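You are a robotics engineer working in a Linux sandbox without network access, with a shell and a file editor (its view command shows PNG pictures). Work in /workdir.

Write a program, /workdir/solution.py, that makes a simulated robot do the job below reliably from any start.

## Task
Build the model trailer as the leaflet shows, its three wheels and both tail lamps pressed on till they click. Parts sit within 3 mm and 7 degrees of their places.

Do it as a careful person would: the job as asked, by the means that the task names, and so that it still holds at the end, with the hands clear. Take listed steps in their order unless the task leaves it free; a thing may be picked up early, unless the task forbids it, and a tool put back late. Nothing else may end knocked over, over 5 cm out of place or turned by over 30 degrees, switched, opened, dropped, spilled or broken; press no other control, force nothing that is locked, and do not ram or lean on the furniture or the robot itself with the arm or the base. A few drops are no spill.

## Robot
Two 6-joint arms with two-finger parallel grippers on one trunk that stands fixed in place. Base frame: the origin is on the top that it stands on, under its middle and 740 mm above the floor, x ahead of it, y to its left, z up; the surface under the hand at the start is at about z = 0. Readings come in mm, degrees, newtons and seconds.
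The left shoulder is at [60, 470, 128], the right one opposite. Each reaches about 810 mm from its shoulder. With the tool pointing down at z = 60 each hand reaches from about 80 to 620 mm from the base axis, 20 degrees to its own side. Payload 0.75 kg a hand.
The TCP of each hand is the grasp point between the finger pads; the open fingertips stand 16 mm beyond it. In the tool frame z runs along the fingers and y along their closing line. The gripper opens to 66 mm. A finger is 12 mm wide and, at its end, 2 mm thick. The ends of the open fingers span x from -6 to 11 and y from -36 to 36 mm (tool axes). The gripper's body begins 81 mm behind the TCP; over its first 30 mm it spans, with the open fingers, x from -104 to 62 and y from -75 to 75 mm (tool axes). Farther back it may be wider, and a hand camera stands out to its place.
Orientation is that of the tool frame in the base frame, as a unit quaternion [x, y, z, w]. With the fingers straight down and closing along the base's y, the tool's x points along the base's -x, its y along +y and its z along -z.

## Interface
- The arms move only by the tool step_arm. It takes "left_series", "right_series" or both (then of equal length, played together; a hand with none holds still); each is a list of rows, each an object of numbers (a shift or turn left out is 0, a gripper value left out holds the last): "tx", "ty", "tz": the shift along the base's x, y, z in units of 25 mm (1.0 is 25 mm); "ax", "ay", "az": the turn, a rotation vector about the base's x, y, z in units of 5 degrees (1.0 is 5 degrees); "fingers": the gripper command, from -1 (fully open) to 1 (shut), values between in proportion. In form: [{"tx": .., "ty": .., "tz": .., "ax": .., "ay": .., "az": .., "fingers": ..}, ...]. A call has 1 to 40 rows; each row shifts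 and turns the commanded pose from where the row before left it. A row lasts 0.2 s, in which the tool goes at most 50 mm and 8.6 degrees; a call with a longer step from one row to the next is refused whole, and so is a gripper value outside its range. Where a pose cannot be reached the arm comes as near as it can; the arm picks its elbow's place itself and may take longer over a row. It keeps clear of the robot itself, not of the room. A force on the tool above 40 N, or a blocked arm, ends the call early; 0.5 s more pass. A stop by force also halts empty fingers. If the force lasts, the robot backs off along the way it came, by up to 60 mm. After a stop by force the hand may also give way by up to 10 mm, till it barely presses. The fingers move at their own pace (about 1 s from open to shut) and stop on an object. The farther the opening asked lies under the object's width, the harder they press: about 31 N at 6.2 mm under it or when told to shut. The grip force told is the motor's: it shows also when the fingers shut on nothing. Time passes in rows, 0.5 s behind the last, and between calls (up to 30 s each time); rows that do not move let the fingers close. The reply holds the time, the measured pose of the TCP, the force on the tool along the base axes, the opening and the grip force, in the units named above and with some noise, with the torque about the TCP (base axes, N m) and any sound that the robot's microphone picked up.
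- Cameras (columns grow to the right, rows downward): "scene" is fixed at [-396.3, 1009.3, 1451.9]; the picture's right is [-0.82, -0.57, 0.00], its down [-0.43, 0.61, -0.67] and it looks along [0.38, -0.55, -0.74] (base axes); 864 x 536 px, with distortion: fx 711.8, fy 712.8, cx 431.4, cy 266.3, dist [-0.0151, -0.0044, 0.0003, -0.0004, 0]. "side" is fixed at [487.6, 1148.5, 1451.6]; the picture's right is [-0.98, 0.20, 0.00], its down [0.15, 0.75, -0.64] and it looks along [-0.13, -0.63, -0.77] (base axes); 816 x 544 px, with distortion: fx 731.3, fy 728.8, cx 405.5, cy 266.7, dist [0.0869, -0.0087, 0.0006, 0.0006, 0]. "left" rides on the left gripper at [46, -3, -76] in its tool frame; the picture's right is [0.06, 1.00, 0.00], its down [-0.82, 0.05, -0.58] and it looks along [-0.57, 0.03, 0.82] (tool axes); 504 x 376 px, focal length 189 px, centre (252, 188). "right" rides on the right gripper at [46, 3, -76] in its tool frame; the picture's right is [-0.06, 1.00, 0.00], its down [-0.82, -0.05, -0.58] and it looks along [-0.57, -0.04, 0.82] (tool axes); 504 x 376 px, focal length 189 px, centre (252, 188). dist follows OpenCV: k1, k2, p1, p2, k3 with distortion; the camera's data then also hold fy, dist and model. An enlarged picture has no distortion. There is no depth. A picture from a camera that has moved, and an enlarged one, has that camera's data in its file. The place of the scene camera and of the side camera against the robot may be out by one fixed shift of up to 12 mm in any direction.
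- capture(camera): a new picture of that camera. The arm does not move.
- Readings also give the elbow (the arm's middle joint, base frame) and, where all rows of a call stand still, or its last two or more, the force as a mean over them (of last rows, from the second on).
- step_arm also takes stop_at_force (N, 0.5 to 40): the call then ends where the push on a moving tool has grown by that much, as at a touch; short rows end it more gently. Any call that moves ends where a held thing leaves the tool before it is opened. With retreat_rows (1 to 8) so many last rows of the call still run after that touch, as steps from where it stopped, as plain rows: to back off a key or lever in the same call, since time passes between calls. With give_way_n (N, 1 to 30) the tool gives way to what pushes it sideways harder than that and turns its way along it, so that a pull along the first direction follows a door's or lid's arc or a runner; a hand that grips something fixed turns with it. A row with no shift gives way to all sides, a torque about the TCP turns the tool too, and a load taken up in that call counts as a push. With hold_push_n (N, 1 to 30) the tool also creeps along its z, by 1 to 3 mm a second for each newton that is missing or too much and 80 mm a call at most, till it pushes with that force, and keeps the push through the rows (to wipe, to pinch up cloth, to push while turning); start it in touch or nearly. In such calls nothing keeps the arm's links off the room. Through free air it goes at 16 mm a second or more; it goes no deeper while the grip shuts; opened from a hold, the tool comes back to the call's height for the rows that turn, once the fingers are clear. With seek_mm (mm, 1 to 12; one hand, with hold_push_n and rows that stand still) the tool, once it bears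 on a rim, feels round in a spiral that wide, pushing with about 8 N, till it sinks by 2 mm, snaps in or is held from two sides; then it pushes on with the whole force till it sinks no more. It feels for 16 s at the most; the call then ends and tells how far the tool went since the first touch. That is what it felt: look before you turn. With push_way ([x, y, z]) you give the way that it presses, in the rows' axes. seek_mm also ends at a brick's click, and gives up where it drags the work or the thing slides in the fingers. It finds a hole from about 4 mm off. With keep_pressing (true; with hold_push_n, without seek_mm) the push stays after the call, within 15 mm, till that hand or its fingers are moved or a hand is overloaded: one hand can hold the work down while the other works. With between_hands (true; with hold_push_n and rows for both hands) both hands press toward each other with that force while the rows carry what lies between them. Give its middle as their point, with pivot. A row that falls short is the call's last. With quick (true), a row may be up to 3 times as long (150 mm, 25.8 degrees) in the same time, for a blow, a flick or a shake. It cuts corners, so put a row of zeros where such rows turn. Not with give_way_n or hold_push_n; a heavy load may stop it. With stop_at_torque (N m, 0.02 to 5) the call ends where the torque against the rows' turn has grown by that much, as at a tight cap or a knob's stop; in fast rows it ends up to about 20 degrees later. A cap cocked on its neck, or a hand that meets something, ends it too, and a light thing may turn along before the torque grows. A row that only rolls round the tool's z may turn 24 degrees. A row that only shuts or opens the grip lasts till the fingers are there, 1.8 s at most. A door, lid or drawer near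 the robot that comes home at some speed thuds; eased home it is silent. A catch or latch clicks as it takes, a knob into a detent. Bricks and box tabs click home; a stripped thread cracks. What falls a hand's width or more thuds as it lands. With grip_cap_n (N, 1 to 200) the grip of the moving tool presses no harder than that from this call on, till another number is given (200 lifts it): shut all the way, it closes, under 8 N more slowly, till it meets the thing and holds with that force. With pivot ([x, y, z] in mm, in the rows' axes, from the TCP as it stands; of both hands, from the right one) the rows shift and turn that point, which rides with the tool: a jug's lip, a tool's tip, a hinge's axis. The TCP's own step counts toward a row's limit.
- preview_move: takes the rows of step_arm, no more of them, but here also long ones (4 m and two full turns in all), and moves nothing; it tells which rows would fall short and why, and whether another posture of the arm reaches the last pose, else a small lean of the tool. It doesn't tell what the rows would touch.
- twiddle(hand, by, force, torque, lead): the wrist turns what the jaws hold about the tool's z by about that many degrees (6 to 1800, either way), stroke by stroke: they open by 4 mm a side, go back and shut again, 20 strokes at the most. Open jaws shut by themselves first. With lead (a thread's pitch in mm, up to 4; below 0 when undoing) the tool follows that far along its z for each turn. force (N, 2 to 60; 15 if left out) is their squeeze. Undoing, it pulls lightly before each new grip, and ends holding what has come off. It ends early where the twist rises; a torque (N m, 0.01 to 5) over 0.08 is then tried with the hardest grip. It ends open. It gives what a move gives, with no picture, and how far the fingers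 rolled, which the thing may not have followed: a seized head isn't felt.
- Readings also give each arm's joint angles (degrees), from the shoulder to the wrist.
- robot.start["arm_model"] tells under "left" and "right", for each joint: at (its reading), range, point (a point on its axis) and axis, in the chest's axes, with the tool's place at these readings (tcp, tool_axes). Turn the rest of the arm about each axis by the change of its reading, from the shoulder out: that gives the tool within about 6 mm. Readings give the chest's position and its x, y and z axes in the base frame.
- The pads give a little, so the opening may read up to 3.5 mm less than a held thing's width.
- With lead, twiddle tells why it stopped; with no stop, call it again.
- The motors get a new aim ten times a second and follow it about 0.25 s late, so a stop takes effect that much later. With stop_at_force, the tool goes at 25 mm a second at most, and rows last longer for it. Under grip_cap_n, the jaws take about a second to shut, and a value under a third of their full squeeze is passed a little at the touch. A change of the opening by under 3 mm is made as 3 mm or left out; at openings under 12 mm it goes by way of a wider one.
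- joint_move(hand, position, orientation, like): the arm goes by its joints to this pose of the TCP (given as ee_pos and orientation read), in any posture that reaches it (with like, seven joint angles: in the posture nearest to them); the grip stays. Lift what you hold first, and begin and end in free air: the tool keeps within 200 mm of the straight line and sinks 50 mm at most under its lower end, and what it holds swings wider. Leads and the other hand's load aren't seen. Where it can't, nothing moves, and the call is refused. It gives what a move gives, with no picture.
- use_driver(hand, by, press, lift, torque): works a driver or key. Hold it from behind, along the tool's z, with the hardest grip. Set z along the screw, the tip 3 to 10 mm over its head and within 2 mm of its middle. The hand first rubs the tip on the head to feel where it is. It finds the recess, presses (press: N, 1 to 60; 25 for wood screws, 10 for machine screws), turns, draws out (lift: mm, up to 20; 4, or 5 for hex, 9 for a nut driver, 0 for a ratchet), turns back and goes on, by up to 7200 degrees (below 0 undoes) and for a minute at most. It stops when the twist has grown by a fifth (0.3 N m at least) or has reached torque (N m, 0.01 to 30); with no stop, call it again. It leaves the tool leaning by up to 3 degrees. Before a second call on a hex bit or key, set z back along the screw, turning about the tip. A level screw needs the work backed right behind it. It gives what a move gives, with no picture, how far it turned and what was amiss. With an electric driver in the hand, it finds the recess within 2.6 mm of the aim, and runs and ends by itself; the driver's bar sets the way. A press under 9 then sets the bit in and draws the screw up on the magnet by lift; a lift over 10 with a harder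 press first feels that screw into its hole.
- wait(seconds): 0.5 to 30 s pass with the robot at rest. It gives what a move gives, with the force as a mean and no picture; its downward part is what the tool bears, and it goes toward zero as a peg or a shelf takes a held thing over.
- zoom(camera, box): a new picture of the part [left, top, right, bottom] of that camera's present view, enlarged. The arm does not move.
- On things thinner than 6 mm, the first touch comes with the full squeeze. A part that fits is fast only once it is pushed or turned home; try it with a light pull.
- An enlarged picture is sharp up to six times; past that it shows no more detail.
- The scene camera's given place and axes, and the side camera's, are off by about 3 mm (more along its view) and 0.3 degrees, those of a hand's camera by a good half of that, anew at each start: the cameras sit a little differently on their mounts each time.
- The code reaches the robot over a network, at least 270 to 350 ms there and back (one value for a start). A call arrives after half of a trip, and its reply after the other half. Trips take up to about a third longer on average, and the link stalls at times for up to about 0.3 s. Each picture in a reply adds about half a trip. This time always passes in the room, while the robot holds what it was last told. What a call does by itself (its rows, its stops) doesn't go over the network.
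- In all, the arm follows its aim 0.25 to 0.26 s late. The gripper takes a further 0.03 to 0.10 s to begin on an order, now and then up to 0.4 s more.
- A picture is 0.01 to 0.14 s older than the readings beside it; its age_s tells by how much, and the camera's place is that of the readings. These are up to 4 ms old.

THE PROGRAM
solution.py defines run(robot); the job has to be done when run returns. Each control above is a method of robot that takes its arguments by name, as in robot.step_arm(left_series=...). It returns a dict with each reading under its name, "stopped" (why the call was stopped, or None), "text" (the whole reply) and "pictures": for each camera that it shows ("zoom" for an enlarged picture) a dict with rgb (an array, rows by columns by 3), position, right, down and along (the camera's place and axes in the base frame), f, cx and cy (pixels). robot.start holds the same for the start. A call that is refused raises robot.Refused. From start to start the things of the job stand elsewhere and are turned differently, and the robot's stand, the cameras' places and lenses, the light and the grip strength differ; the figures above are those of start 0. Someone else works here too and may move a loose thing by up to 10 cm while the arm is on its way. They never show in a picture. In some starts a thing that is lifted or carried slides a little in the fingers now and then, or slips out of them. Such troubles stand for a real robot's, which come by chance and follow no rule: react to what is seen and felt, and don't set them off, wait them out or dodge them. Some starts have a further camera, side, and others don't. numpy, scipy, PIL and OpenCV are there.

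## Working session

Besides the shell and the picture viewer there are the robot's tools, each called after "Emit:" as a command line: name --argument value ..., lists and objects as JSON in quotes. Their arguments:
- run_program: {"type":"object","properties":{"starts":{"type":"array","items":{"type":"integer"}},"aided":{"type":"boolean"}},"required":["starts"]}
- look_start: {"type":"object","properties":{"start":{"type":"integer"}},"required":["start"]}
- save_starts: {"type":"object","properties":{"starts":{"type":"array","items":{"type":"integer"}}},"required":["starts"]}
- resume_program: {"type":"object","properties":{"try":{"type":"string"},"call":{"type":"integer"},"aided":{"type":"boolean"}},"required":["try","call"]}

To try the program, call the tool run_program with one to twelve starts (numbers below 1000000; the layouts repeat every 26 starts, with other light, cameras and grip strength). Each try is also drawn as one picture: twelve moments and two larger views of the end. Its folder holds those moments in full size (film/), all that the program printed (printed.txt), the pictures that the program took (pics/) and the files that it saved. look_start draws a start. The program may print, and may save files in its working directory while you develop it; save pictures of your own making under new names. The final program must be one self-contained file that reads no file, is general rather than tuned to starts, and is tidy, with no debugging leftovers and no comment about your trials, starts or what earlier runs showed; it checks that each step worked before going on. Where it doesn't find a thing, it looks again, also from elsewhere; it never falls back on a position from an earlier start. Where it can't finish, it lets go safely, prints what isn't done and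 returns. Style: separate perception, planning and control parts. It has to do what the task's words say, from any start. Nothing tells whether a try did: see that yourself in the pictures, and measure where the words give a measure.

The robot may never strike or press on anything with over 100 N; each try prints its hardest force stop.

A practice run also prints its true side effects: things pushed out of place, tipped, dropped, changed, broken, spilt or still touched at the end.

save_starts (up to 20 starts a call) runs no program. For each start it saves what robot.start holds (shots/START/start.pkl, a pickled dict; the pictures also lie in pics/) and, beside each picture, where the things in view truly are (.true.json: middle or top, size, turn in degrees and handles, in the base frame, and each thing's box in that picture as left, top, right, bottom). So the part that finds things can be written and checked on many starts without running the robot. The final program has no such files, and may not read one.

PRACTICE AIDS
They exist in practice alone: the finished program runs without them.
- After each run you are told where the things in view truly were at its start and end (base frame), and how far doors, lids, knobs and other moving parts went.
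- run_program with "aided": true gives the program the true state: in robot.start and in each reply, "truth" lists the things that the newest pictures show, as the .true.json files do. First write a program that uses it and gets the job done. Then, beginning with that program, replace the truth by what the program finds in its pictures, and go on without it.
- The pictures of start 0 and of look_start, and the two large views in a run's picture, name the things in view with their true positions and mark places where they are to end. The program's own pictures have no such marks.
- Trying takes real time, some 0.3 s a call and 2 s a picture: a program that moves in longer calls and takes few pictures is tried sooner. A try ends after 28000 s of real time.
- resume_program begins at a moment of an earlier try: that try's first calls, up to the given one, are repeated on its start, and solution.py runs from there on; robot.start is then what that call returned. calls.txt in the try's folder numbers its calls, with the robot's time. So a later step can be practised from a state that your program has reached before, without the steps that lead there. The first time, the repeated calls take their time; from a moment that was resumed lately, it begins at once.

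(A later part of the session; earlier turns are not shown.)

```bash
cd /workdir; cat src/30_eyes.py src/42_routes.py
```

```text
# =============================================================================
# Perception: keeping track of the chassis and the parts with the hand cameras
# =============================================================================

class Trouble(Exception):
    """A step did not work out as it should."""


class Part:
    """A part with its pose: on the table, or in the tool frame while it is held."""

    def __init__(self, kind, T, grasp=None):
        self.kind, self.T, self.grasp = kind, T, grasp

    @property
    def middle(self):
        return apply(self.T, self.kind.middle)

    @property
    def points(self):
        return apply(self.T, self.kind.points[::len(self.kind.points) // 60 + 1])


def hand_screens(tool, gap, margin):
    """The parts of a hand that may stand between a camera and a thing."""
    return [(FINGERS[side], tool @ shift(0, side * gap / 2), margin) for side in FINGERS] + [(BARE_HAND, tool, 2)]


def look(arm, points, margin=0., screens=()):
    """An enlarged picture of the hand camera that holds these points and a margin (mm) round them."""
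    camera = arm.lens.moved(arm.tool @ arm.calibration.mount)
    size = np.array([camera.width, camera.height], float)
    around = np.reshape(points, (-1, 1, 3)) + margin * grid(1, 1, camera.T[:3, :2].T)
    pixels = np.clip(camera.project(around.reshape(-1, 3)), 0, size)
    half = size * np.clip(((np.ptp(pixels, axis=0) + 12) / size).max(), 1 / 6, 1) / 2
    middle = np.clip((pixels.min(0) + pixels.max(0)) / 2, half, size - half)
    box = np.round(np.concatenate([middle - half, middle + half])).tolist()
    view = View(arm.rig.call("zoom", camera=arm.name, box=box)["pictures"]["zoom"], arm.cast)
    hands = hand_screens(arm.tool, arm.gap + 2.6, 0.6) + hand_screens(arm.other.tool, arm.other.gap, 1.2)
    return view.moved(arm.tool @ arm.calibration.mount, hands + list(screens))


def fit_guided(seat, T, views):
    """Fits a part near T, in the chassis frame, as one that can only slide along its seat."""
    start = seat.nearest(T) @ shift(z=seat.offset(T)[2])
    return fit_shape(seat.kind.shape, start, views, certainty((0.3, 0.3, 2), 0.3, seat.T), 2.5)


ON_TABLE = certainty((20, 20, 2), (0.4, 0.4, 10))
TABLE_CELLS = lattice(range(70, 500, 10), range(-320, 321, 10), (0,))
TABLE_GREY = (-180, 180), (0, 0.2), (45, 300)


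class Scene:
    """What is known of the things on the table: the trailer as built so far, and the loose parts."""

    def __init__(self, rig):
        self.rig, self.arms = rig, rig.arms
        self.chassis = self.work_pose = None
        self.trailer = CHASSIS
        self.mounted, self.clicked = {}, set()
        self.loose, self.last_places = [], []
        self.bareness = np.zeros(len(TABLE_CELLS))

    def mount(self, seat, T):
        """Notes a part as sitting at T in the chassis frame, or with None as gone from its seat."""
        self.mounted = {s: U for s, U in {**self.mounted, seat: T}.items() if U is not None}
        self.trailer = Shape().add(CHASSIS)
        for s, U in self.mounted.items():
            self.trailer.add(s.kind.shape, s.nearest(U) if s.holds(U) else U, s.kind is RACK)

    def forget(self, part):
        self.loose.remove(part)
        self.last_places.append(part.middle)

    def obstacles(self, near, but=None):
        parts = [(p.kind.shape, p.T) for p in self.loose if p is not but and norm(p.middle - near) < 130 + p.kind.radius]
        return parts + [(self.trailer, self.chassis)]

    def screens(self, near, but=None):
        return [(shape, T, 0.5) for shape, T in self.obstacles(near, but)] + self.held_screens()

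    def held_screens(self):
        return [(arm.held.kind.shape, arm.tool @ arm.held.T, 1.5) for arm in self.arms if arm.held]

    def chassis_points(self):
        return apply(self.chassis, CHASSIS.surface()[::20])

    def track_chassis(self, arm):
        """Finds the chassis anew in a picture of this arm."""
        view = look(arm, self.chassis_points(), 5, self.held_screens())
        fit = fit_shape(self.trailer, self.chassis, [view], ON_TABLE, 6)
        centre, yaw = apply(self.chassis, CHASSIS_MIDDLE), yaw_of(self.chassis)
        for reach, swing in ((25, 9), (130, 180)):
            if fit.support < 0.74:
                if reach > 50:
                    view = look(arm, centre + grid(220, 110), 0, self.held_screens())
                found = search_chassis(self.trailer, view, centre, reach, yaw + np.arange(-swing, swing + 1, 3), ON_TABLE)
                fit = max(fit, found, key=lambda f: f.score)
        trace("track", arm.name, fit.support, fit.count, difference(self.chassis, fit.T), view=view, items=[(self.trailer, fit.T)])
        if fit.support < (0.5 if norm(difference(self.chassis, fit.T)) < 6 else 0.62) or fit.count < 60:
            raise Trouble("the chassis was not seen")
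        self.chassis = level(fit.T)
        return fit.T

    def spot(self, arm, points, wanted):
        """Adds the loose parts that this arm's camera shows round these points, up to so many of each kind."""
        def known():
            return [(p.kind.shape, p.T, 0.5) for p in self.loose] + [(self.trailer, self.chassis, 0.), (arm.rig.room, np.eye(4), 0.)]

        view = look(arm, points, 0, known())
        free = open_pixels(view)
        for kind, count in wanted.items():
            for place, lie in (blob_places if kind.shape.telltale else outline_places)(kind, view, free) if count else ():
                if not count or any(p.kind.shape.clearance(apply(inv(p.T), [place]))[0] < 3 for p in self.loose):
                    continue
                close = look(arm, place, 1.15 * kind.radius + 10, known())
                fit = identify(kind, close, place, lie)
                good = convincing(kind, fit, close) and arm.rig.room.clearance(apply(fit.T, kind.points)).min() > -15
                trace("found" if good else "nofind", kind.name, fit.support, apply(fit.T, kind.middle), fit.T[2, :3], view=close, items=[(kind.shape, fit.T)])
                if good:
                    self.loose.append(Part(kind, fit.T))
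                    count -= 1
        trace("survey", arm.name, view=view)
        pixels = view.project(TABLE_CELLS)[None]
        seen = view.shows(pixels) * sample(open_pixels(view.moved(view.T, view.screens + known())), pixels)
        self.bareness += (seen * (2 * sample(view.mask(TABLE_GREY), pixels) - 1))[0]

    def spot_fallen(self, arm, kind, point):
        """Adds a part that has fallen near this point, maybe on the trailer or aslant, if this arm's camera shows it."""
        alike = [(s.kind.shape, self.chassis @ T, 0.5) for s, T in self.mounted.items() if s.kind.shape.colour == kind.shape.colour]
        view = look(arm, point + grid(130, 65), 0, alike + [(p.kind.shape, p.T, 0.5) for p in self.loose])
        blobs = [place for place, _ in blob_places(kind, view, open_pixels(view))]
        for place in sorted(blobs, key=lambda place: norm(place - point))[:2] + [point]:
            close = look(arm, place, 1.8 * kind.radius + 10, self.screens(place))
            fits = [fit for fit in identify_fallen(kind, close, place) if self.has_room(kind, fit.T)]
            fit = max(fits, key=lambda f: f.score * convincing(kind, f, close), default=Fit(np.eye(4)))
            trace("fallen", kind.name, fit.count and convincing(kind, fit, close), fit.support, apply(fit.T, kind.middle), fit.T[2, :3], view=close, items=[(kind.shape, fit.T)], dump=place)
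            if convincing(kind, fit, close):
                self.loose.append(Part(kind, fit.T))
                return

    def has_room(self, kind, T):
        """Whether a part could be about at T, for the table and the trailer."""
        points = apply(T, kind.points)
        return points[:, 2].min() > -15 and np.mean(self.trailer.clearance(apply(inv(self.chassis), points)) < 1.5) < 0.7

    def refit(self, arm, part, earlier=()):
        """Fits a part anew from close by, along with earlier views; one that is not there is forgotten."""
        view = look(arm, part.points, 8, self.screens(part.middle, part))
        shape, close_by = part.kind.shape, certainty((3, 3, 0.1), (0.1, 0.1, 3))
        fit = fit_resting(part.kind, part.T, [*earlier, view], 6)
        if earlier:
            fit = fit_shape(shape, fit.T, [view], close_by, 2)
        if norm(fit.T[:3, 3] - part.T[:3, 3]) > 5:
            fit = fit_shape(shape, part.T, [view], close_by, 3).unless(fit)
        for lie in (part.T, None):
            if fit.support < 0.72:
                fit = fit.unless(identify(part.kind, view, part.middle, lie))
        trace("refit", part.kind.name, fit.support, difference(part.T, fit.T), "bottom", apply(fit.T, part.kind.points)[:, 2].min(), view=view, items=[(part.kind.shape, fit.T)])
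        if fit.support < 0.5:
            self.forget(part)
            raise Trouble(f"the {part.kind.name} is not where it was seen")
        part.T = part.kind.nearest(fit.T, part.T)
        return view

    def locate(self, arm, kind, T, prior, shifts=()):
        """The pose of a part near T as this arm sees it, without a view of the chassis."""
        view = look(arm, apply(T, kind.points), 12, [(CHASSIS, self.chassis, 0.)])
        fit = seek_shape(kind.shape, T, [view], prior, shifts)
        trace("locate", kind.name, fit.support, difference(T, fit.T), view=view, items=[(kind.shape, fit.T)])
        if fit.support < 0.5:
            raise Trouble(f"the {kind.name} is not where it was expected")
        return fit.T

    def register(self, arm, place, points, screens):
        """A close picture of these points, near a place on the chassis, with its camera placed in the chassis frame."""
        around = apply(self.chassis, place * (0.7, 0.4, 0) + grid(80, 80) + DECK * Z)
        views = [look(arm, around, 10), look(arm, points, 8)]
        fit = seek_shape(self.trailer, arm.outlook @ self.chassis, views, ON_TABLE, grid(9, 6), 0.76, screens)
        if fit.support < 0.55:
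            trace("register failed", arm.name, fit.support, fit.count, views=views, items=[(self.trailer, fit.T)])
            raise Trouble("the chassis was not seen")
        to_chassis = inv(fit.T)
        hands = [(shape, to_chassis @ T, grow) for shape, T, grow in views[1].screens]
        view = views[1].moved(to_chassis @ views[1].T, hands + [(self.trailer, np.eye(4), 0.)])
        view.doubt = 0.3
        return view, fit

    def stereo(self, arm, place, points, screens):
        """Views of these points from both hands in the chassis frame, and the chassis as this arm sees it."""
        (far, by_other), (near, by_own) = (self.register(a, place, points, screens) for a in (arm.other, arm))
        self.note = (np.array([by_other.support, by_own.support]), "moved", difference(arm.other.outlook @ self.chassis, by_other.T)[[0, 1, 5]], "cams", difference(by_other.T, by_own.T)[[0, 1, 2, 5]])
        self.chassis = level(by_own.T)
        arm.outlook, arm.other.outlook = by_own.T @ inv(self.chassis), by_other.T @ inv(self.chassis)
        return [far, near], by_own.T

    def gauge(self, arm, seat, entered=False):
        """Measures how the arm holds its part, near or in its seat; gives the chassis as this arm sees it."""
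        held = arm.held
        points = np.vstack([apply(arm.tool, held.points), apply(self.chassis, seat.T[:3, 3])])
        views, chassis = self.stereo(arm, seat.T[:3, 3], points, self.held_screens())
        tool = inv(chassis) @ arm.tool
        pinch = apply(tool @ held.T, held.grasp.point)
        slips = [difference(tool @ held.T, shift(*pinch + way) @ turn(angle * tool[:3, 1]) @ shift(*-pinch) @ tool @ held.T)
                 for angle in (0, -12, 12, -28, 28) for way in grid(7, 7, (tool[:3, 0], tool[:3, 2]))]
        prior = certainty((3, 1, 3), (0.8, 5, 0.8), tool)
        fit = seek_shape(held.kind.shape, tool @ held.T, views, prior, slips, 0.72)
        if entered:
            fit = fit_guided(seat, tool @ held.T, views).unless(fit, 0.12)
        trace("gauge", fit.support, "off", seat.offset(fit.T), "inhand", difference(held.T, inv(tool) @ fit.T), *self.note,
              views=views, items=[(self.trailer, np.eye(4)), (held.kind.shape, fit.T)], dump=(tool, held.T))
        if fit.support < 0.45:
            raise Trouble(f"the {held.kind.name} was not seen in the fingers")
        held.T = held.kind.nearest(inv(tool) @ fit.T, held.T)
        held.grasp = held.grasp.slid(held.T)
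        return chassis

    def doubtful_seats(self):
        """The seats that lie open to the two hands' view, but do not show their parts."""
        views, _ = self.stereo(self.rig.left, CHASSIS_MIDDLE, self.chassis_points(), [])
        doubtful = []
        for seat, T in list(self.mounted.items()):
            self.mount(seat, None)
            fit = fit_guided(seat, T, [view.moved(view.T, view.screens[:-1] + [(self.trailer, np.eye(4), 0.)]) for view in views])
            self.mount(seat, T)
            whole = sum(len(Outline(seat.kind.shape, T, view.moved(view.T, ())).places) for view in views)
            trace("review", seat.name, fit.support, int(100 * fit.count / whole), seat.offset(fit.T))
            if fit.count > whole / 3 and (fit.support < 0.33 or fit.support > 0.6 and not seat.holds(fit.T)):
                doubtful.append(seat)
        trace("reviewed", views=views, items=[(self.trailer, np.eye(4))])
        return doubtful

    def inspect(self, arm, seat):
        """Measures how the part in a seat sits; one that is not there is forgotten."""
        shape, T = seat.kind.shape, self.mounted[seat]
        self.mount(seat, None)
        try:
            views, _ = self.stereo(arm, T[:3, 3], apply(self.chassis @ T, seat.kind.points), [(shape, self.chassis @ T, 1.5)])
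        finally:
            self.mount(seat, T)
        fit = fit_guided(seat, T, views)
        free = seek_shape(shape, T, views, certainty(3, 3), grid(5, 5, (X, Y, Z)), 0.74)
        trace("inspect", seat.name, fit.support, "off", seat.offset(fit.T), free.support, seat.offset(free.T), self.note[0], views=views, items=[(self.trailer, np.eye(4)), (seat.kind.shape, fit.T)])
        fit = fit.unless(free, 0.08 if seat.holds(free.T) else 0.18)
        self.mount(seat, fit.T if fit.support > 0.45 else None)
        if seat not in self.mounted:
            self.clicked.discard(seat)
            self.last_places.append(apply(self.chassis, T[:3, 3]))
            raise Trouble(f"the {seat.name} is not in its place")


# =============================================================================
# Planning: clear ways for the hands
# =============================================================================

DOWN = np.diag([-1., 1, -1, 1])
LOOSE_TOP = 60.


HAND_POINTS = np.vstack([lattice((-25, 25), (-75, -40, 0, 40, 75), (-81, -111)),
                         lattice((-104, -65), (-30, 0, 30), (-85, -140)),
                         lattice((62,), (-20, 20), (-68, -111)),
                         lattice((-35, 35), (-35, 35), (-150, -190, -230))])


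@functools.lru_cache(64)
def finger_points(gap, backs=(0, 3, 7, 12, 18, 25, 33, 42, 52, 62)):
    corners = np.array([finger_corners(back) for back in backs])
    points = np.concatenate([corners + share * (corners[:, ::-1] - corners) for share in (0, 0.2, 0.4)])
    points = points.reshape(-1, 3) + Y * gap / 2
    return np.vstack([points, points * (1, -1, 1)])


@functools.lru_cache(64)
def hand_points(gap):
    fingers = np.vstack([finger_corners(back) for back in (0, 30, 60)]) + Y * gap / 2
    return np.vstack([HAND_POINTS, fingers, fingers * (1, -1, 1)])


def within_reach(arm, T, reach=594.):
    """T, drawn toward the shoulder as far as the arm's length asks."""
    wrist = apply(T, -LINKS[5][:3, 3]) - arm.shoulder
    excess = norm(wrist[:2]) - np.sqrt(max(reach ** 2 - wrist[2] ** 2, 0))
    return shift(*-max(excess, 0) * unit(wrist[:2])) @ T


def bodies_apart(A, B):
    """How far the body of a hand at either pose is from an open hand at the other."""
    return min(HAND.clearance(apply(T, hand_points(OPEN))).min() for T in (inv(A) @ B, inv(B) @ A))


def hands_apart(A, B):
    """How far two open hands at these poses are from each other."""
    return min(bodies_apart(A, B), cdist(apply(A, hand_points(OPEN)), apply(B, hand_points(OPEN))).min() - 5)


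def elbow_room(arm, T, load=()):
    """How far the hand at T, with these points of its load, is from the room and the other hand."""
    points = apply(T, np.vstack([hand_points(arm.gap), *load]))
    others = apply(arm.other.tool, hand_points(arm.other.gap))
    return min(arm.rig.room.clearance(points).min(), cdist(points, others).min() - 5, hands_apart(T, arm.other.tool))


def viewpoint(arm, target, bearing, slant, distance, roll=0., offset=20.):
    """The tool pose whose camera sees a target at offset degrees from the fingers' direction. It
    looks slant degrees off the vertical and bearing degrees off the line from the shoulder."""
    line = np.asarray(target, float) - arm.shoulder
    sight = rot_z(np.arctan2(line[1], line[0]) / RAD + bearing) @ rot_y(-slant) @ DOWN @ rot_z(roll)
    return shift(*target) @ sight @ shift(z=-distance) @ rot_y(offset) @ shift(*-arm.calibration.mount[:3, 3])


def vantage(arm, target, slant, distance):
    """A pose that the arm reaches and whose camera sees a target at about this slant, if there is one."""
    tilts = sorted(itertools.product(range(-30, 61, 10), (0, 40, -40)), key=lambda t: abs(t[0]) + abs(t[1]) / 2)
    for more, bearing in tilts:
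        T = viewpoint(arm, target, bearing, slant + more, distance, offset=10)
        if abs(slant + more) < 60 and leeway(arm.shoulder, arm.joints(T)) > 0 and elbow_room(arm, T) > 20:
            return T
    return None


def lookout(arm, target, others):
    """A pose from which the hand sees a target from its own side, clear of the other hand at these poses."""
    poses = [viewpoint(arm, target, bearing, 52, distance, offset=8)
             for distance, bearing in ((260, 0), (275, 0), (290, 0), (305, 0), (290, 20), (290, -20), (330, 0), (360, 0))]
    return max(poses, key=lambda T: min(20, 20 + 5 * leeway(arm.shoulder, arm.joints(T)), *(hands_apart(T, U) for U in others)))


def route(arm, goal, floor, load=()):
    """Joint angles that lead to a pose: up till everything is above floor, across, and down."""
    points = np.vstack([hand_points(OPEN), *load])

    def raised(T, height):
        return within_reach(arm, shift(z=max(0, height - apply(T, points)[:, 2].min())) @ T)

    def rise(T, height):
        lift = raised(T, height)[2, 3] - T[2, 3]
        return [arm.joints(within_reach(arm, shift(z=z) @ T)) for z in np.linspace(0, lift, int(lift / 20 + 1.99))[1:]]

    def sweep(a, b, height):
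        count = int((np.abs(b - a) / (4, 4, 5, 7, 7, 7)).max()) + 1
        path = []
        for q in np.linspace(a, b, count + 1)[1:]:
            higher = arm.joints(raised(arm.calibration.tool(q), height - 3))
            path.append(q + wrap(higher - q))
        return path

    best = None
    for height, tuck in ((0, 0), (0, 25), (50, 0), (50, 25), (50, 45), (120, 45)):
        up = [arm.q] + rise(arm.tool, floor + height)
        down = rise(goal, floor + height)[::-1] + [arm.joints(goal)]
        middle = (up[-1] + down[0]) / 2 + np.array([0, -0.8, 1, 0, -0.2, 0]) * tuck
        across = sweep(up[-1], middle, floor + height) + sweep(middle, down[0], floor + height)
        room = [min(elbow_room(arm, arm.calibration.tool(q), load), 15 + 5 * leeway(arm.shoulder, q))
                for q in [up[-1]] + across]
        if best is None or min(room) > best[0]:
            best = min(room), up[1:] + across + down[1:]
        if min(room) >= min(15, room[0], room[-1]) - 1:
            break
    return best[1]
```

```bash
cd /workdir; cat src/44_grasps.py
```

```text
# =============================================================================
# Planning: where the parts go and how to hold them
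# =============================================================================

PINCH = np.array([3., 0., 11.])
# Where one hand passes a part to the other.
MEETING = np.array([270., -110., 190.])


class Seat:
    """A part's place in the chassis frame; it slides there along its own -z, over this depth.
    A part that clicks stands out less than its click once it has."""

    def __init__(self, name, kind, T, depth, click=None):
        self.name, self.kind, self.T, self.depth, self.click = name, kind, T, depth, click
        self.sideways = abs(T[2, 2]) < 0.5
        self.short = 3. if self.sideways else 0.

    def target(self, chassis):
        """Where a hand lets go of the part."""
        return chassis @ self.T @ shift(z=self.short)

    def nearest(self, T):
        """The seated pose that a part at T comes to with the least turn."""
        return self.kind.nearest(self.T, T)

    def offset(self, T):
        """How far a part at T is shifted and turned off its seat, in the seat's axes."""
        return (difference(self.nearest(T), T).reshape(2, 3) @ self.T[:3, :3]).ravel()

    def has_entered(self, T):
        """Whether all of the leading end of a part at T is past the mouth."""
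        sunk = self.depth - (apply(T, self.kind.nose) - apply(self.nearest(T), self.kind.nose)) @ self.T[:3, 2]
        return sunk.mean() > min(3.1, 0.55 * self.depth) and sunk.min() > 1.8 and norm(self.offset(T)[:2]) < 3

    def holds(self, T, out=0.):
        """Whether a part at T sits well within what the task allows, or only so much farther out."""
        off = self.offset(T)
        return np.hypot(norm(off[:2]), max(0, off[2] - out)) < 2.2 and norm(off[3:]) < 5.5 + out


SIDES = (("left", -1), ("right", 1))
LEAFLET = [
    [Seat(f"{n} wheel", WHEEL, AXLE @ rot_x(-90 * s) @ shift(z=64), 11, 0.9) for n, s in SIDES],
    [Seat(f"{n} mudguard", MUDGUARD, shift(8, 64 * s, 45), 10) for n, s in SIDES],
    [Seat(f"{n} tail lamp", LAMP, shift(89, 36 * s, DECK - 0.5), 8.5, 0.45) for n, s in SIDES],
    [Seat("tool chest", CHEST, shift(z=DECK), 6)],
    [*(Seat(f"{n} jerry can", CAN, shift(-99, 30.5 * s, DECK), 10) for n, s in SIDES),
     Seat("gas bottle", BOTTLE, shift(-99, 0, DECK), 10)],
    [Seat("spare wheel", WHEEL, shift(-144, 0, 57), 11, 0.9)],
    [Seat(f"{n} side board", LONG_BOARD, shift(0, 43 * s, DECK), 32) for n, s in SIDES],
    [Seat(f"{n} end board", SHORT_BOARD, shift(75 * s, 0, DECK) @ rot_z(90), 32) for n, s in (("front", -1), ("rear", 1))],
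    [Seat("roof rack", RACK, shift(z=79), 12)],
    [Seat("tent case", TENT, shift(z=87), 5)],
]
SEATS = [seat for step in LEAFLET for seat in step]


def missing_parts(scene):
    """How many parts of each kind are neither on the trailer nor known to be somewhere."""
    known = [thing.kind for thing in [*scene.loose, *scene.mounted] + [arm.held for arm in scene.arms if arm.held]]
    return {kind: max(0, sum(seat.kind is kind for seat in SEATS) - known.count(kind)) for kind in KINDS}


class Grasp:
    """A way to hold a part; T is the tool's pose in the part's frame. A frail grasp,
    at the part's very edge, only serves to draw it out of a tight place."""

    def __init__(self, point, closing, approach, width, frailty=0.):
        self.point, self.width, self.frailty = np.array(point, float), width, frailty
        self.T = pose(np.array([np.cross(closing, approach), closing, approach]).T, point) @ shift(*-PINCH)

    def centred(self, H):
        """A part's pose in the tool frame after the fingers have shut on it."""
        point = apply(H, self.point)
        return shift(*point * (1, 0, 1)) @ aligning(H[:3, :3] @ self.T[:3, 1], Y) @ shift(*-point) @ H

    def slid(self, H):
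        """The grasp after the part has slid to this pose in the tool frame."""
        return Grasp(apply(inv(H), PINCH), H[1, :3], H[2, :3], self.width)


def grasps_at(grips, angles):
    """The grasps at these grips, turned by these angles about the closing axis."""
    for (point, axis, *terms), angle, flip in itertools.product(grips, angles, (1, -1)):
        yield Grasp(point, flip * axis, turn(axis * angle)[:3, :3] @ (-X if axis[2] else -Z), *terms)


def is_handy(kind, grasp):
    """Whether the part stays out of the palm and, if it is round, the fingers point at its axis."""
    aside = max(abs(np.cross(grasp.point, grasp.T[:3, 2])[2]), grasp.point[:2] @ grasp.T[:2, 2])
    return apply(inv(grasp.T), kind.points)[:, 2].min() > -50 and not (kind.round and aside > 1)


GRASPS = {kind: [grasp for grasp in grasps_at(kind.grips, np.arange(-180, 180, 7.5)) if is_handy(kind, grasp)] for kind in KINDS}


def hand_room(T, gaps, obstacles):
    """How far a hand at T is from obstacles, each a shape with its pose, while its fingers go from
    the narrow to the wide gap. The hand's body counts as nearer."""
    fingers, room = np.vstack([finger_points(gap) for gap in gaps]), 10.
    for shape, U in obstacles:
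        to_shape = inv(U) @ T
        points = apply(inv(to_shape), shape.edges[:, :3])
        points[:, 1] = np.abs(points[:, 1])
        if (high := points[:, 2] < -44).any():
            room = min(room, HAND.clearance(points[high]).min() - 12)
        points[:, 1] -= np.clip(points[:, 1] - 1 - 0.25 * (TIP - points[:, 2]), gaps[0] / 2, gaps[1] / 2)
        if (near := (np.abs(points[:, :2]) < 40).all(1) & (points[:, 2] < TIP + room)).any():
            room = min(room, (FINGERS[1].clearance(points[near]) - shape.edges[near, 12]).min())
        room = min(room, shape.least_clearance(apply(to_shape, fingers), room))
    return room


def ease(arm, T, gaps, obstacles, floor, ways):
    """How well a hand can stand at T, draw back, and move off by each of these shifts; below 0 it cannot."""
    slant = np.arccos(np.clip(-T[2, 2], -1, 1)) / RAD
    if slant > 65 or norm(apply(T, -LINKS[5][:3, 3]) - arm.shoulder) > 620:
        return -100.
    poses = [T @ shift(z=-40), T] + [shift(*way) @ T for way in ways]

    def swept(poses):
        return np.vstack([apply(U, hand_points(gaps[1] if k else OPEN)) for k, U in enumerate(poses)])

    checks = (lambda: 4 * (apply(T, finger_points(gaps[1]))[:, 2].min() - floor),
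              lambda: apply(T, HAND_POINTS)[:, 2].min() - floor - 11,
              lambda: min(leeway(arm.shoulder, arm.joints(U)) for U in poses) / 2,
              lambda: arm.rig.room.least_clearance(swept(poses), 25) / 2 - 3,
              lambda: guard_room(arm.shoulder, swept(map(arm.order_for, poses[:3]))) / 2,
              lambda: hand_room(T, gaps, obstacles))
    margin = FAR
    for check in checks:
        margin = min(margin, check())
        if margin <= 0:
            return margin
    q = arm.joints(T)
    strain = (slant / 30) ** 2 + (max(0, 60 - q[2]) / 18) ** 2 + (q[5] / 130) ** 2
    return (12 + min(margin, 3) + 0.1 * min(margin, 8) - strain) * 0.6 ** sum(norm(difference(T, U)) < 20 for U in arm.stops)


def pick_opening(grasp):
    return min(OPEN, grasp.width + 9)


def drop_opening(grasp):
    return grasp.width + 4


class Plan:
    """Which arm takes which part with which grasp, and the poses of the part before and after; each is the
    one among the part's symmetries that suits the grasp. By a sequel the other arm takes the part over."""

    def __init__(self, score, part, arm, grasp, source, target, sequel=None):
        self.score, self.part, self.arm, self.grasp = score, part, arm, grasp
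        self.source, self.target, self.sequel = source, target, sequel


def best_way(arm, kind, grasp, place, *terms):
    """The ease of a grasp on a part at a place, and the pose among its symmetries that gives it."""
    return max(((ease(arm, place @ S @ grasp.T, *terms), place @ S) for S in kind.symmetries), key=lambda way: way[0])


def way_to_pick(scene, arm, part, grasp):
    floor = min(part.points[:, 2].min(), LEVELS[1])
    return best_way(arm, part.kind, grasp, part.T, (grasp.width, pick_opening(grasp)), scene.obstacles(part.middle, part), floor, [30 * Z])


def way_to_put(scene, arm, part, grasp, target, depth=0):
    """The ease of sliding a part over this depth to a target, and the part's best pose there."""
    out = target[:3, 2] * (depth + 8) if depth else 10 * Z
    obstacles = scene.obstacles(target[:3, 3], part)
    score, T = best_way(arm, part.kind, grasp, target, (grasp.width - 1, drop_opening(grasp)), obstacles, 0, [out, out + 20 * Z])
    if score > 3 and part.kind is LAMP:
        eye, foot = apply(inv(scene.chassis) @ T, [apply(grasp.T, arm.calibration.mount[:3, 3]), 2 * Z])
        score -= 3 * scene.trailer.hides(eye, foot[None], slack=12)[0]
    return score - grasp.frailty * (FAR if depth else 1), T


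def way_to_offer(scene, arm, part, grasp, sequel):
    """The ease of holding a part out for the other arm's plan, and the part's best pose there."""
    taker = sequel.source @ sequel.grasp.T
    obstacles = [(shape, T) for shape, T, _ in hand_screens(taker, pick_opening(sequel.grasp), 0)[:2]]
    score, T = best_way(arm, part.kind, grasp, sequel.source, (grasp.width, drop_opening(grasp)), obstacles, 0, [])
    return min(score - grasp.frailty * FAR, bodies_apart(taker, T @ grasp.T) - 10), T


def way_to_seat(scene, arm, seat):
    """The pose at which an arm can leave its part in a seat, as it holds it now; None if it cannot."""
    score, target = way_to_put(scene, arm, arm.held, arm.held.grasp, seat.target(scene.chassis), seat.depth)
    trace("hold", score)
    return target if score > -0.25 else None


def side_view(scene, arm, part, grasp):
    """A pose off the way to a grasp, from which the hand sees the part at another angle."""
    gaps, obstacles = (pick_opening(grasp), OPEN), scene.obstacles(part.middle, part)
    poses = [shift(z=z) @ part.T @ grasp.T @ shift(0, y, -40) for z in (20, 45) for y in (35, -35)]
    best = max(poses, key=lambda T: ease(arm, T, gaps, obstacles, 0, []) - T[2, 3] / 50)
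    return best if ease(arm, best, gaps, obstacles, 0, []) > 0 else part.T @ grasp.T @ shift(z=-50)


def all_ways(way, scene, part, *terms, holds=None):
    """What the function way tells for each hold, an arm with a grasp, that will do."""
    holds = holds or itertools.product(scene.arms, GRASPS[part.kind])
    ways = {(arm, grasp): way(scene, arm, part, grasp, *terms) for arm, grasp in holds}
    return {hold: way for hold, way in ways.items() if way[0] > 0}


def best_of(plans):
    return max(filter(None, plans), key=lambda plan: plan.score, default=None)


def joined(part, picks, puts, sequel=None):
    """The best plan that picks and puts a part with one arm and one grasp, if there is any."""
    return best_of(Plan(picks[hold][0] + 1.5 * puts[hold][0], part, *hold, picks[hold][1], puts[hold][1], sequel)
                   for hold in picks if hold in puts)


def clutter(scene, but):
    """Points at which the table is not bare, but for the trailer and this part."""
    return np.vstack([TABLE_CELLS[scene.bareness < 0], [(FAR, 0, 0)]] + [p.points for p in scene.loose if p is not but])


def free_spot(scene, arm, part):
    """The place on the bare table where this arm has most room to set a part down."""
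    cells = lattice(range(130, 431, 10), range(-220, 221, 10), (0,))
    room = np.min([cdist(cells[:, :2], clutter(scene, part)[:, :2]).min(1), scene.rig.room.clearance(cells + 5 * Z) - 30,
                   HULL.clearance(apply(inv(scene.chassis), cells)) - 15], 0)
    stretch = np.linalg.norm((cells - arm.shoulder)[:, :2], axis=1)
    return cells[np.argmax(np.minimum(room, part.kind.radius + 40) - 0.05 * np.abs(stretch - 360) - np.maximum(stretch - 520, 0))]


def resting_poses(scene, arm, part):
    spot = free_spot(scene, arm, part)
    return [shift(*spot) @ rot_z(yaw) @ shift(*-apply(rest, part.kind.middle)[:2]) @ rest
            for rest in part.kind.rests for yaw in range(0, 180 if abs(rest[2, 2]) > 0.95 else 360, 30)]


def plan_relay(scene, part, picks, ends):
    """The first of the fewest moves over the table that lead from these ways to pick to any of these ways to end."""
    def best_onward(ways):
        plans = [(plan.score + score, plan) for score, onward in stations if (plan := joined(part, ways, onward))]
        return max(plans, key=lambda p: p[0], default=(0, None))

    spots = [T for arm in scene.arms for T in resting_poses(scene, arm, part)]
    for holds, moves in ((dict.fromkeys(itertools.chain(picks, *ends)), 1), (None, 3)):
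        stations, rests = [(0, ways) for ways in ends], [all_ways(way_to_put, scene, part, T, holds=holds) for T in spots]
        for _ in range(moves):
            stations = [(score, ways) for ways in rests if (score := best_onward(ways)[0])]
            if plan := best_onward(picks)[1]:
                return plan
    return None


def plan_hand_over(scene, part, picks, puts):
    """The plan that passes a part to a hand that has one of these ways to put it, or a first move toward that."""
    offers = {}
    for taker in scene.arms:
        grasps = sorted((grasp for arm, grasp in puts if arm is taker), key=lambda grasp: -puts[taker, grasp][0])
        for grasp, slant, roll in itertools.product(grasps[:3], (40, 55), range(0, 360, 90)):
            T = shift(*MEETING) @ rot_x(-slant * taker.side) @ DOWN @ rot_z(roll)
            if ease(taker, T, (grasp.width, OPEN), [], 0, [-90 * T[:3, 2], -90 * T[:3, 2] - 40 * Z]) > 0:
                sequel = Plan(0, part, taker, grasp, T @ inv(grasp.T), puts[taker, grasp][1])
                offers[sequel] = all_ways(way_to_offer, scene, part, sequel, holds=[(taker.other, g) for g in GRASPS[part.kind]])
    return (best_of(joined(part, picks, ways, sequel) for sequel, ways in offers.items())
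            or plan_relay(scene, part, picks, offers.values()))


def plan_clearing(scene, part):
    """The plan that sets a part where there is room, the same way up."""
    picks = all_ways(way_to_pick, scene, part)
    spots = [T for arm in scene.arms for T in resting_poses(scene, arm, part) if abs(T[2, 2] - part.T[2, 2]) < 0.4]
    return best_of(joined(part, picks, all_ways(way_to_put, scene, part, T)) for T in spots[::2])


def lies_on(scene, part, seat):
    return seat.kind.shape.clearance(apply(inv(seat.target(scene.chassis)), np.vstack([part.points, part.middle]))).min() < 1


def by_trailer(scene, part):
    """Whether a part lies on the trailer, under it or right beside it."""
    return HULL.clearance(apply(inv(scene.chassis), part.points)).min() < 8


def plan_move(scene, seats):
    """The plan that takes a loose part to one of these seats, with that seat. Failing that, it sets
    a part on the table, to be gripped anew or to be out of the way."""
    picks, puts = {}, {}
    for seat in sorted(seats, key=lambda s: not any(lies_on(scene, part, s) for part in scene.loose)):
        parts = [part for part in scene.loose if part.kind is seat.kind]
        parts = [p for p in parts if lies_on(scene, p, seat)] or [p for p in parts if by_trailer(scene, p)] or parts
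        picks.update({part: all_ways(way_to_pick, scene, part) for part in parts if part not in picks})
        puts[seat] = all_ways(way_to_put, scene, parts[-1], seat.target(scene.chassis), seat.depth)
        plan = best_of(joined(part, picks[part], puts[seat]) for part in parts)
        if plan:
            return plan, seat
    for seat, part in itertools.product(seats, picks):
        if part.kind is seat.kind and picks[part] and puts[seat]:
            plan = plan_relay(scene, part, picks[part], [puts[seat]]) or plan_hand_over(scene, part, picks[part], puts[seat])
            if plan:
                return plan, plan.sequel and seat
    hemmed = [part.middle for part in picks] if any(puts.values()) else [seats[0].target(scene.chassis)[:3, 3]]
    for part in sorted(scene.loose, key=lambda p: cdist(p.points, hemmed).min()):
        plan = part not in picks and cdist(part.points, hemmed).min() < 60 and plan_clearing(scene, part)
        if plan:
            return plan, None
    return None, None


# =============================================================================
# Planning: bringing the chassis to where both arms reach all of it
# =============================================================================

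HULL = Shape()
for corner, opposite in (((-114, -48), (96, 48)), ((-38, -76), (54, 76)), ((-210, -10), (-114, 10))):
    HULL.block((*corner, -FAR), (*opposite, FAR))
HULL_CORNERS = np.array([(-210, 0, 45), (96, 48, 45), (96, -48, 45), (96, 0, 45), (-114, 48, 45), (-114, -48, 45)])
CHASSIS_GRIPS = [((0, 0, 52.7), X, 51), ((0, 0, 52.7), Y, 35)]


def work_pose(stand):
    """Where the chassis is to stand, between the trunk and the leaflet's stand."""
    return shift(np.clip(stand - 197, 230, 245), 22) @ rot_z(180)


def pose_aside(scene, part):
    """A pose on the bare table at which the chassis leaves room round a part."""
    def merit(T):
        to_part, to_rest = (HULL.clearance(apply(inv(T), points)) for points in (part.points, clutter(scene, part)))
        return min(to_part.min(), 50) - 3 * (to_rest < 5).sum() - 0.05 * abs(T[1, 3])

    return max((shift(y=y) @ scene.work_pose for y in range(-110, 71, 10)), key=merit)


def chassis_paths(scene, goal):
    """Ways for the chassis, best first, each with its room among the loose parts: to a pivot, round it, and to the goal."""
    start, points = scene.chassis, np.vstack([(FAR, 0, 0)] + [p.points[::3] for p in scene.loose if abs(p.middle[1]) < 300])
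    first, last = (apply(T, CHASSIS_MIDDLE)[:2] for T in (start, goal))
    yaw, swing = yaw_of(start), wrap(yaw_of(goal) - yaw_of(start))
    keys = [[(*first, 0), (*last, swing)]]
    for pivot, angle in itertools.product(grid(60, 20)[:, :2] + (285, 0), (swing, swing - 360 * np.sign(swing))):
        keys.append([(*first, 0), (*pivot, 0), (*pivot, angle), (*last, angle)])
    paths = []
    for key in map(np.array, keys):
        legs = [np.linspace(a, b, int((np.abs(b - a) / (12, 12, 5)).max()) + 2)[1:] for a, b in zip(key, key[1:])]
        poses = [shift(x, y) @ rot_z(yaw + angle) @ shift(*-CHASSIS_MIDDLE[:2]) for x, y, angle in np.vstack(legs)]
        room = min(HULL.clearance(apply(inv(T), points)).min() for T in poses)
        walls = min(scene.rig.room.clearance(apply(T, HULL_CORNERS)).min() for T in poses)
        paths.append((0.1 * len(poses) - np.clip(room, 0, 20) - 3 * min(walls, 15), room, poses))
    return [path[1:] for path in sorted(paths, key=lambda path: path[0])]


def plan_chassis_move(scene, goal):
    """The arm, the grasp and the poses that bring the chassis as far toward the goal as one grip can."""
    options = []
    for rank, (room, poses) in enumerate(chassis_paths(scene, goal)[:6]):
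        lifted = [shift(z=10 if room > 5 else LOOSE_TOP + 8) @ T for T in [scene.chassis] + poses]
        for arm, grasp in itertools.product(scene.arms, grasps_at(CHASSIS_GRIPS, (-15, 0, 15))):
            score = ease(arm, scene.chassis @ grasp.T, (grasp.width + 4, pick_opening(grasp)), [(scene.trailer, shift(z=-3) @ scene.chassis)], 0, [45 * Z])
            count = len(list(itertools.takewhile(lambda T: leeway(arm.shoulder, arm.joints(T @ grasp.T)) > 1, lifted)))
            if score > 0 and count > 1:
                options.append((40 * count / len(lifted) + score + grasp.width / 8 - rank, arm, grasp, lifted[:count]))
    return max(options, key=lambda option: option[0])[1:] if options else None
```

```bash
cd /workdir; cat > /tmp/t41.py <<'E'
import glob,re,collections
st=collections.defaultdict(list)
for f in sorted(glob.glob('runs/02[378]_*/out.txt')):
    c=collections.Counter()
    for l in open(f):
        m=re.search(r'ENTER (.*?) (\d+) sunk',l)
        if m: c[m[1]]+=1
    for k,v in c.items(): st[k].append(v)
for k,v in st.items(): print(k.ljust(18),len(v),sorted(collections.Counter(v).items()))
E
python /tmp/t41.py; cat runs/02[378]_*/out.txt | grep TROUBLE | sed -E 's/^#[0-9]+ [0-9]+s //' | cut -c1-70 | sort | uniq -c | sort -rn | head -40; cat src/*.py | grep -v "^ *trace(" | awk 'length>120' | wc -l;  cat src/*.py | grep -v "^ *trace(" | awk 'length>130' | wc -l
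```

```text
left wheel         36 [(1, 11), (2, 19), (3, 5), (12, 1)]
right wheel        36 [(1, 28), (2, 7), (3, 1)]
left mudguard      36 [(1, 36)]
right mudguard     36 [(1, 36)]
left tail lamp     36 [(1, 23), (2, 13)]
right tail lamp    35 [(1, 28), (2, 7)]
tool chest         36 [(1, 28), (2, 8)]
left jerry can     36 [(1, 31), (2, 5)]
right jerry can    36 [(1, 30), (2, 6)]
gas bottle         36 [(1, 32), (2, 4)]
spare wheel        36 [(1, 28), (2, 8)]
left side board    36 [(1, 32), (2, 4)]
right side board   36 [(1, 36)]
front end board    36 [(1, 33), (2, 3)]
rear end board     36 [(1, 34), (2, 2)]
roof rack          36 [(1, 33), (2, 3)]
tent case          36 [(1, 26), (2, 10)]
     88 TROUBLE no tool chest was found
      7 TROUBLE the robot stopped: out of reach
      3 TROUBLE the mudguard is not where it was seen
      2 TROUBLE the wheel is not where it was seen
      2 TROUBLE the tent case is not where it was seen
      2 TROUBLE the tail lamp lies otherwise than it seemed
      2 TROUBLE the rear end board has missed its seat
      2 TROUBLE no grasp takes the right tail lamp to its place
      1 TROUBLE the tool chest lies otherwise than it seemed
      1 TROUBLE the robot stopped: stopped in row 7 (right hand): the held thi
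      1 TROUBLE the robot stopped: stopped in row 4 (right hand): the force on
      1 TROUBLE the robot stopped: stopped in row 2 (right hand): the force on
      1 TROUBLE the robot stopped: stopped in row 19 (right hand): the force o
      1 TROUBLE the left wheel would not go in
      1 TROUBLE the left tail lamp has slid in the fingers
      1 TROUBLE the left side board sits askew
      1 TROUBLE the gas bottle is not where it was seen
48
9
```

```bash
cd /workdir; cat > /tmp/t42.py <<'E'
import glob,re,collections,numpy as np
np.set_printoptions(precision=1,suppress=True,linewidth=200)
for seat in('left wheel','right wheel'):
  print(seat)
  for f in sorted(glob.glob('runs/02[78]_*/out.txt')):
    g=[];o=[]
    for l in open(f):
        m=re.search(r'gauge [\d.]+ off \[(.*?)\]',l)
        if m: g.append(np.array(m[1].split(),float))
        m=re.search(r'ENTER (.*?) (\d+) sunk (\S+)',l)
        if m and m[1]==seat: o.append(f'{g[-2][0]:4.1f} {g[-2][1]:4.1f} {g[-2][2]-11:4.1f} {g[-2][3]:4.1f}>{g[-1][0]:4.1f} {g[-1][1]:4.1f} {g[-1][2]-11:4.1f} {g[-1][3]:4.1f}')
    print(f[6:8],f[14:17],' | '.join(o[:3]))
E
python /tmp/t42.py
```

```text
left wheel
27 67/  0.5 -1.1  2.2 -0.5>-1.6 -0.9 -0.7  1.2 | -1.6 -0.9 -0.7  1.2>-0.0 -0.9 -4.7  2.1
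27 68/  0.4  0.4  2.3 -0.3> 0.1 -1.0 -6.8  2.1
27 69/ -0.8 -0.2  4.0  0.3>-0.2 -1.5 -1.8  2.3 | -0.2 -1.5 -1.8  2.3> 0.2 -1.3 -5.6  4.0
27 70/ -0.3  0.1  1.9 -0.5>-0.4 -1.1 -1.6  0.7 | -0.4 -1.1 -1.6  0.7>-0.0 -0.9 -6.5  2.0
27 71/  0.5 -0.2  2.1 -0.8>-0.0 -0.8 -7.8  1.8
27 80/ -0.2 -0.7  1.2 -0.2>-0.3 -1.1 -1.6  0.7 | -0.3 -1.1 -1.6  0.7>-0.1 -0.9 -7.2  2.4
27 81/  0.0  0.1  1.9 -0.1>-0.5 -1.7 -0.8  1.2 | -0.5 -1.7 -0.8  1.2>-0.2 -1.5 -1.6  2.0 | -0.2 -1.5 -1.6  2.0>-0.0 -1.1 -3.8  3.7
27 83/ -0.1  0.7  1.4 -0.3>-0.3 -1.1 -1.5  0.9 | -0.3 -1.1 -1.5  0.9>-0.1 -0.9 -5.2  1.8
27 86/ -0.5  0.0  1.3 -0.0>-0.4 -1.1 -1.5  1.1 | -0.4 -1.1 -1.5  1.1>-0.2 -1.0 -5.7  2.6
27 87/  0.5 -0.2  3.1 -0.3>-0.1 -0.9 -6.8  2.3
27 90/ -0.1  0.0  1.6 -0.8> 0.1 -0.7 -5.7  0.8
27 91/ -0.4  0.6  2.4 -0.1>-0.2 -1.7 -1.0  1.2 | -0.2 -1.7 -1.0  1.2>-0.2 -1.4 -1.7  2.0 | -0.2 -1.4 -1.7  2.0>-0.0 -1.3 -7.2  3.8
28 130  0.4 -0.5  3.0  0.0>-0.2 -1.0 -5.0  2.0
28 131  0.3 -0.0  3.1 -0.7>-0.3 -1.0 -1.8  1.1 | -0.3 -1.0 -1.8  1.1> 0.0 -0.9 -7.2  2.4
28 132  0.0  0.5  1.7 -0.4>-0.3 -1.1 -1.4  0.0 | -0.3 -1.1 -1.4  0.0>-0.1 -0.8 -7.3  0.9
28 133 -0.5 -0.1  3.6  0.3>-0.2 -1.6 -1.5  1.7 | -0.2 -1.6 -1.5  1.7>-0.2 -1.5 -2.0  3.0 | -0.2 -1.5 -2.0  3.0>-0.0 -1.3 -7.1  4.6
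28 134  0.5 -0.6  2.3 -1.0>-0.1 -0.7 -6.1  1.1
28 135 -0.6  0.1  2.2 -0.1>-0.3 -1.1 -1.6  1.2 | -0.3 -1.1 -1.6  1.2>-0.1 -1.0 -5.9  2.2
28 136 -0.4 -0.5  3.0 -0.7>-0.1 -1.0 -6.3  1.9
28 137  0.1 -0.8  3.1 -0.8>-0.5 -0.5 -1.7  2.0 | -0.5 -0.5 -1.7  2.0>-0.2 -1.0 -4.0  2.5
28 138  0.7 -0.3  2.4 -0.4>-0.4 -1.1 -1.6  1.2 | -0.4 -1.1 -1.6  1.2>-0.2 -0.9 -7.1  2.5
28 139  0.4 -1.2  1.4  1.9>-0.3 -1.7 -1.5  3.0 | -0.3 -1.7 -1.5  3.0>-0.1 -1.6 -2.1  4.2 | -0.4 -0.3  2.6 -0.3>-0.2 -1.4 -1.3  1.0
28 140  0.2 -0.3  1.3 -0.4>-0.3 -1.1 -1.4  0.2 | -0.3 -1.1 -1.4  0.2>-0.1 -1.0 -7.1  2.1
28 141  0.4 -0.6  3.3 -0.2>-0.1 -0.9 -4.1  1.6
right wheel
27 67/ -0.6  0.1  3.6  0.3>-0.2  1.3 -2.8 -2.3 | -0.2  1.3 -2.8 -2.3>-0.1  1.4 -4.8 -2.9
27 68/ -0.1  0.8  2.4 -0.1>-0.2  0.9 -4.5 -1.8
27 69/  0.4  0.2  3.6  0.3> 0.0  0.9 -3.8 -2.0
27 70/  0.1  1.1  3.3  0.0>-0.1  0.9 -4.9 -2.1
27 71/ -0.6 -0.9  2.9  0.2>-0.0  0.9 -3.8 -1.8
27 80/ -0.2  1.2  2.8  0.0>-0.0  0.9 -5.5 -2.2
27 81/  1.2  1.1  2.0 -0.2> 0.0  0.8 -4.9 -2.4
27 83/  0.0 -0.2  2.9  0.4>-0.2  0.9 -2.8 -1.8 | -0.2  0.9 -2.8 -1.8>-0.1  1.0 -5.8 -2.3
27 86/ -0.4  0.7  2.1  0.0> 0.0  0.9 -4.3 -1.8
27 87/ -0.0  1.1  3.1 -0.0> 0.0  0.9 -4.4 -2.2
27 90/  0.2 -0.0  3.4  0.3> 0.0  0.9 -4.5 -2.1
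27 91/ -0.3  0.6  2.6  0.1> 0.1  0.9 -5.1 -2.4
28 130 -0.3  1.0  2.1 -0.3>-0.2  0.9 -4.6 -2.2
28 131 -0.6 -0.1  3.8  0.4>-0.1  1.1 -5.6 -2.6
28 132  0.9  1.2  1.8 -0.2>-0.2  1.2 -2.1 -1.4 | -0.2  1.2 -2.1 -1.4>-0.1  0.9 -7.8 -3.1
28 133 -0.3 -0.7  2.6  0.3>-0.1  0.9 -3.8 -1.8
28 134 -0.2  0.1  2.9  0.3> 0.1  1.0 -1.7 -1.3 |  0.1  1.0 -1.7 -1.3> 0.0  0.9 -6.6 -2.6
28 135  0.2  0.1  1.4 -0.2>-0.0  0.8 -4.3 -1.7
28 136  0.3 -0.5  3.1  0.2> 0.0  1.0 -4.3 -1.9
28 137  0.2  0.2  1.8 -0.5>-0.2  0.9 -3.4 -2.0
28 138 -0.4 -0.9  4.5  0.3>-0.2  1.0 -6.3 -2.8
28 139 -0.5 -0.2  3.4  0.3>-0.0  0.9 -5.7 -2.3
28 140 -0.0  0.1  2.1 -0.5>-0.1  1.0 -3.8 -2.3
28 141  0.2  1.2  2.8  0.0> 0.2  0.9 -5.8 -2.2
```

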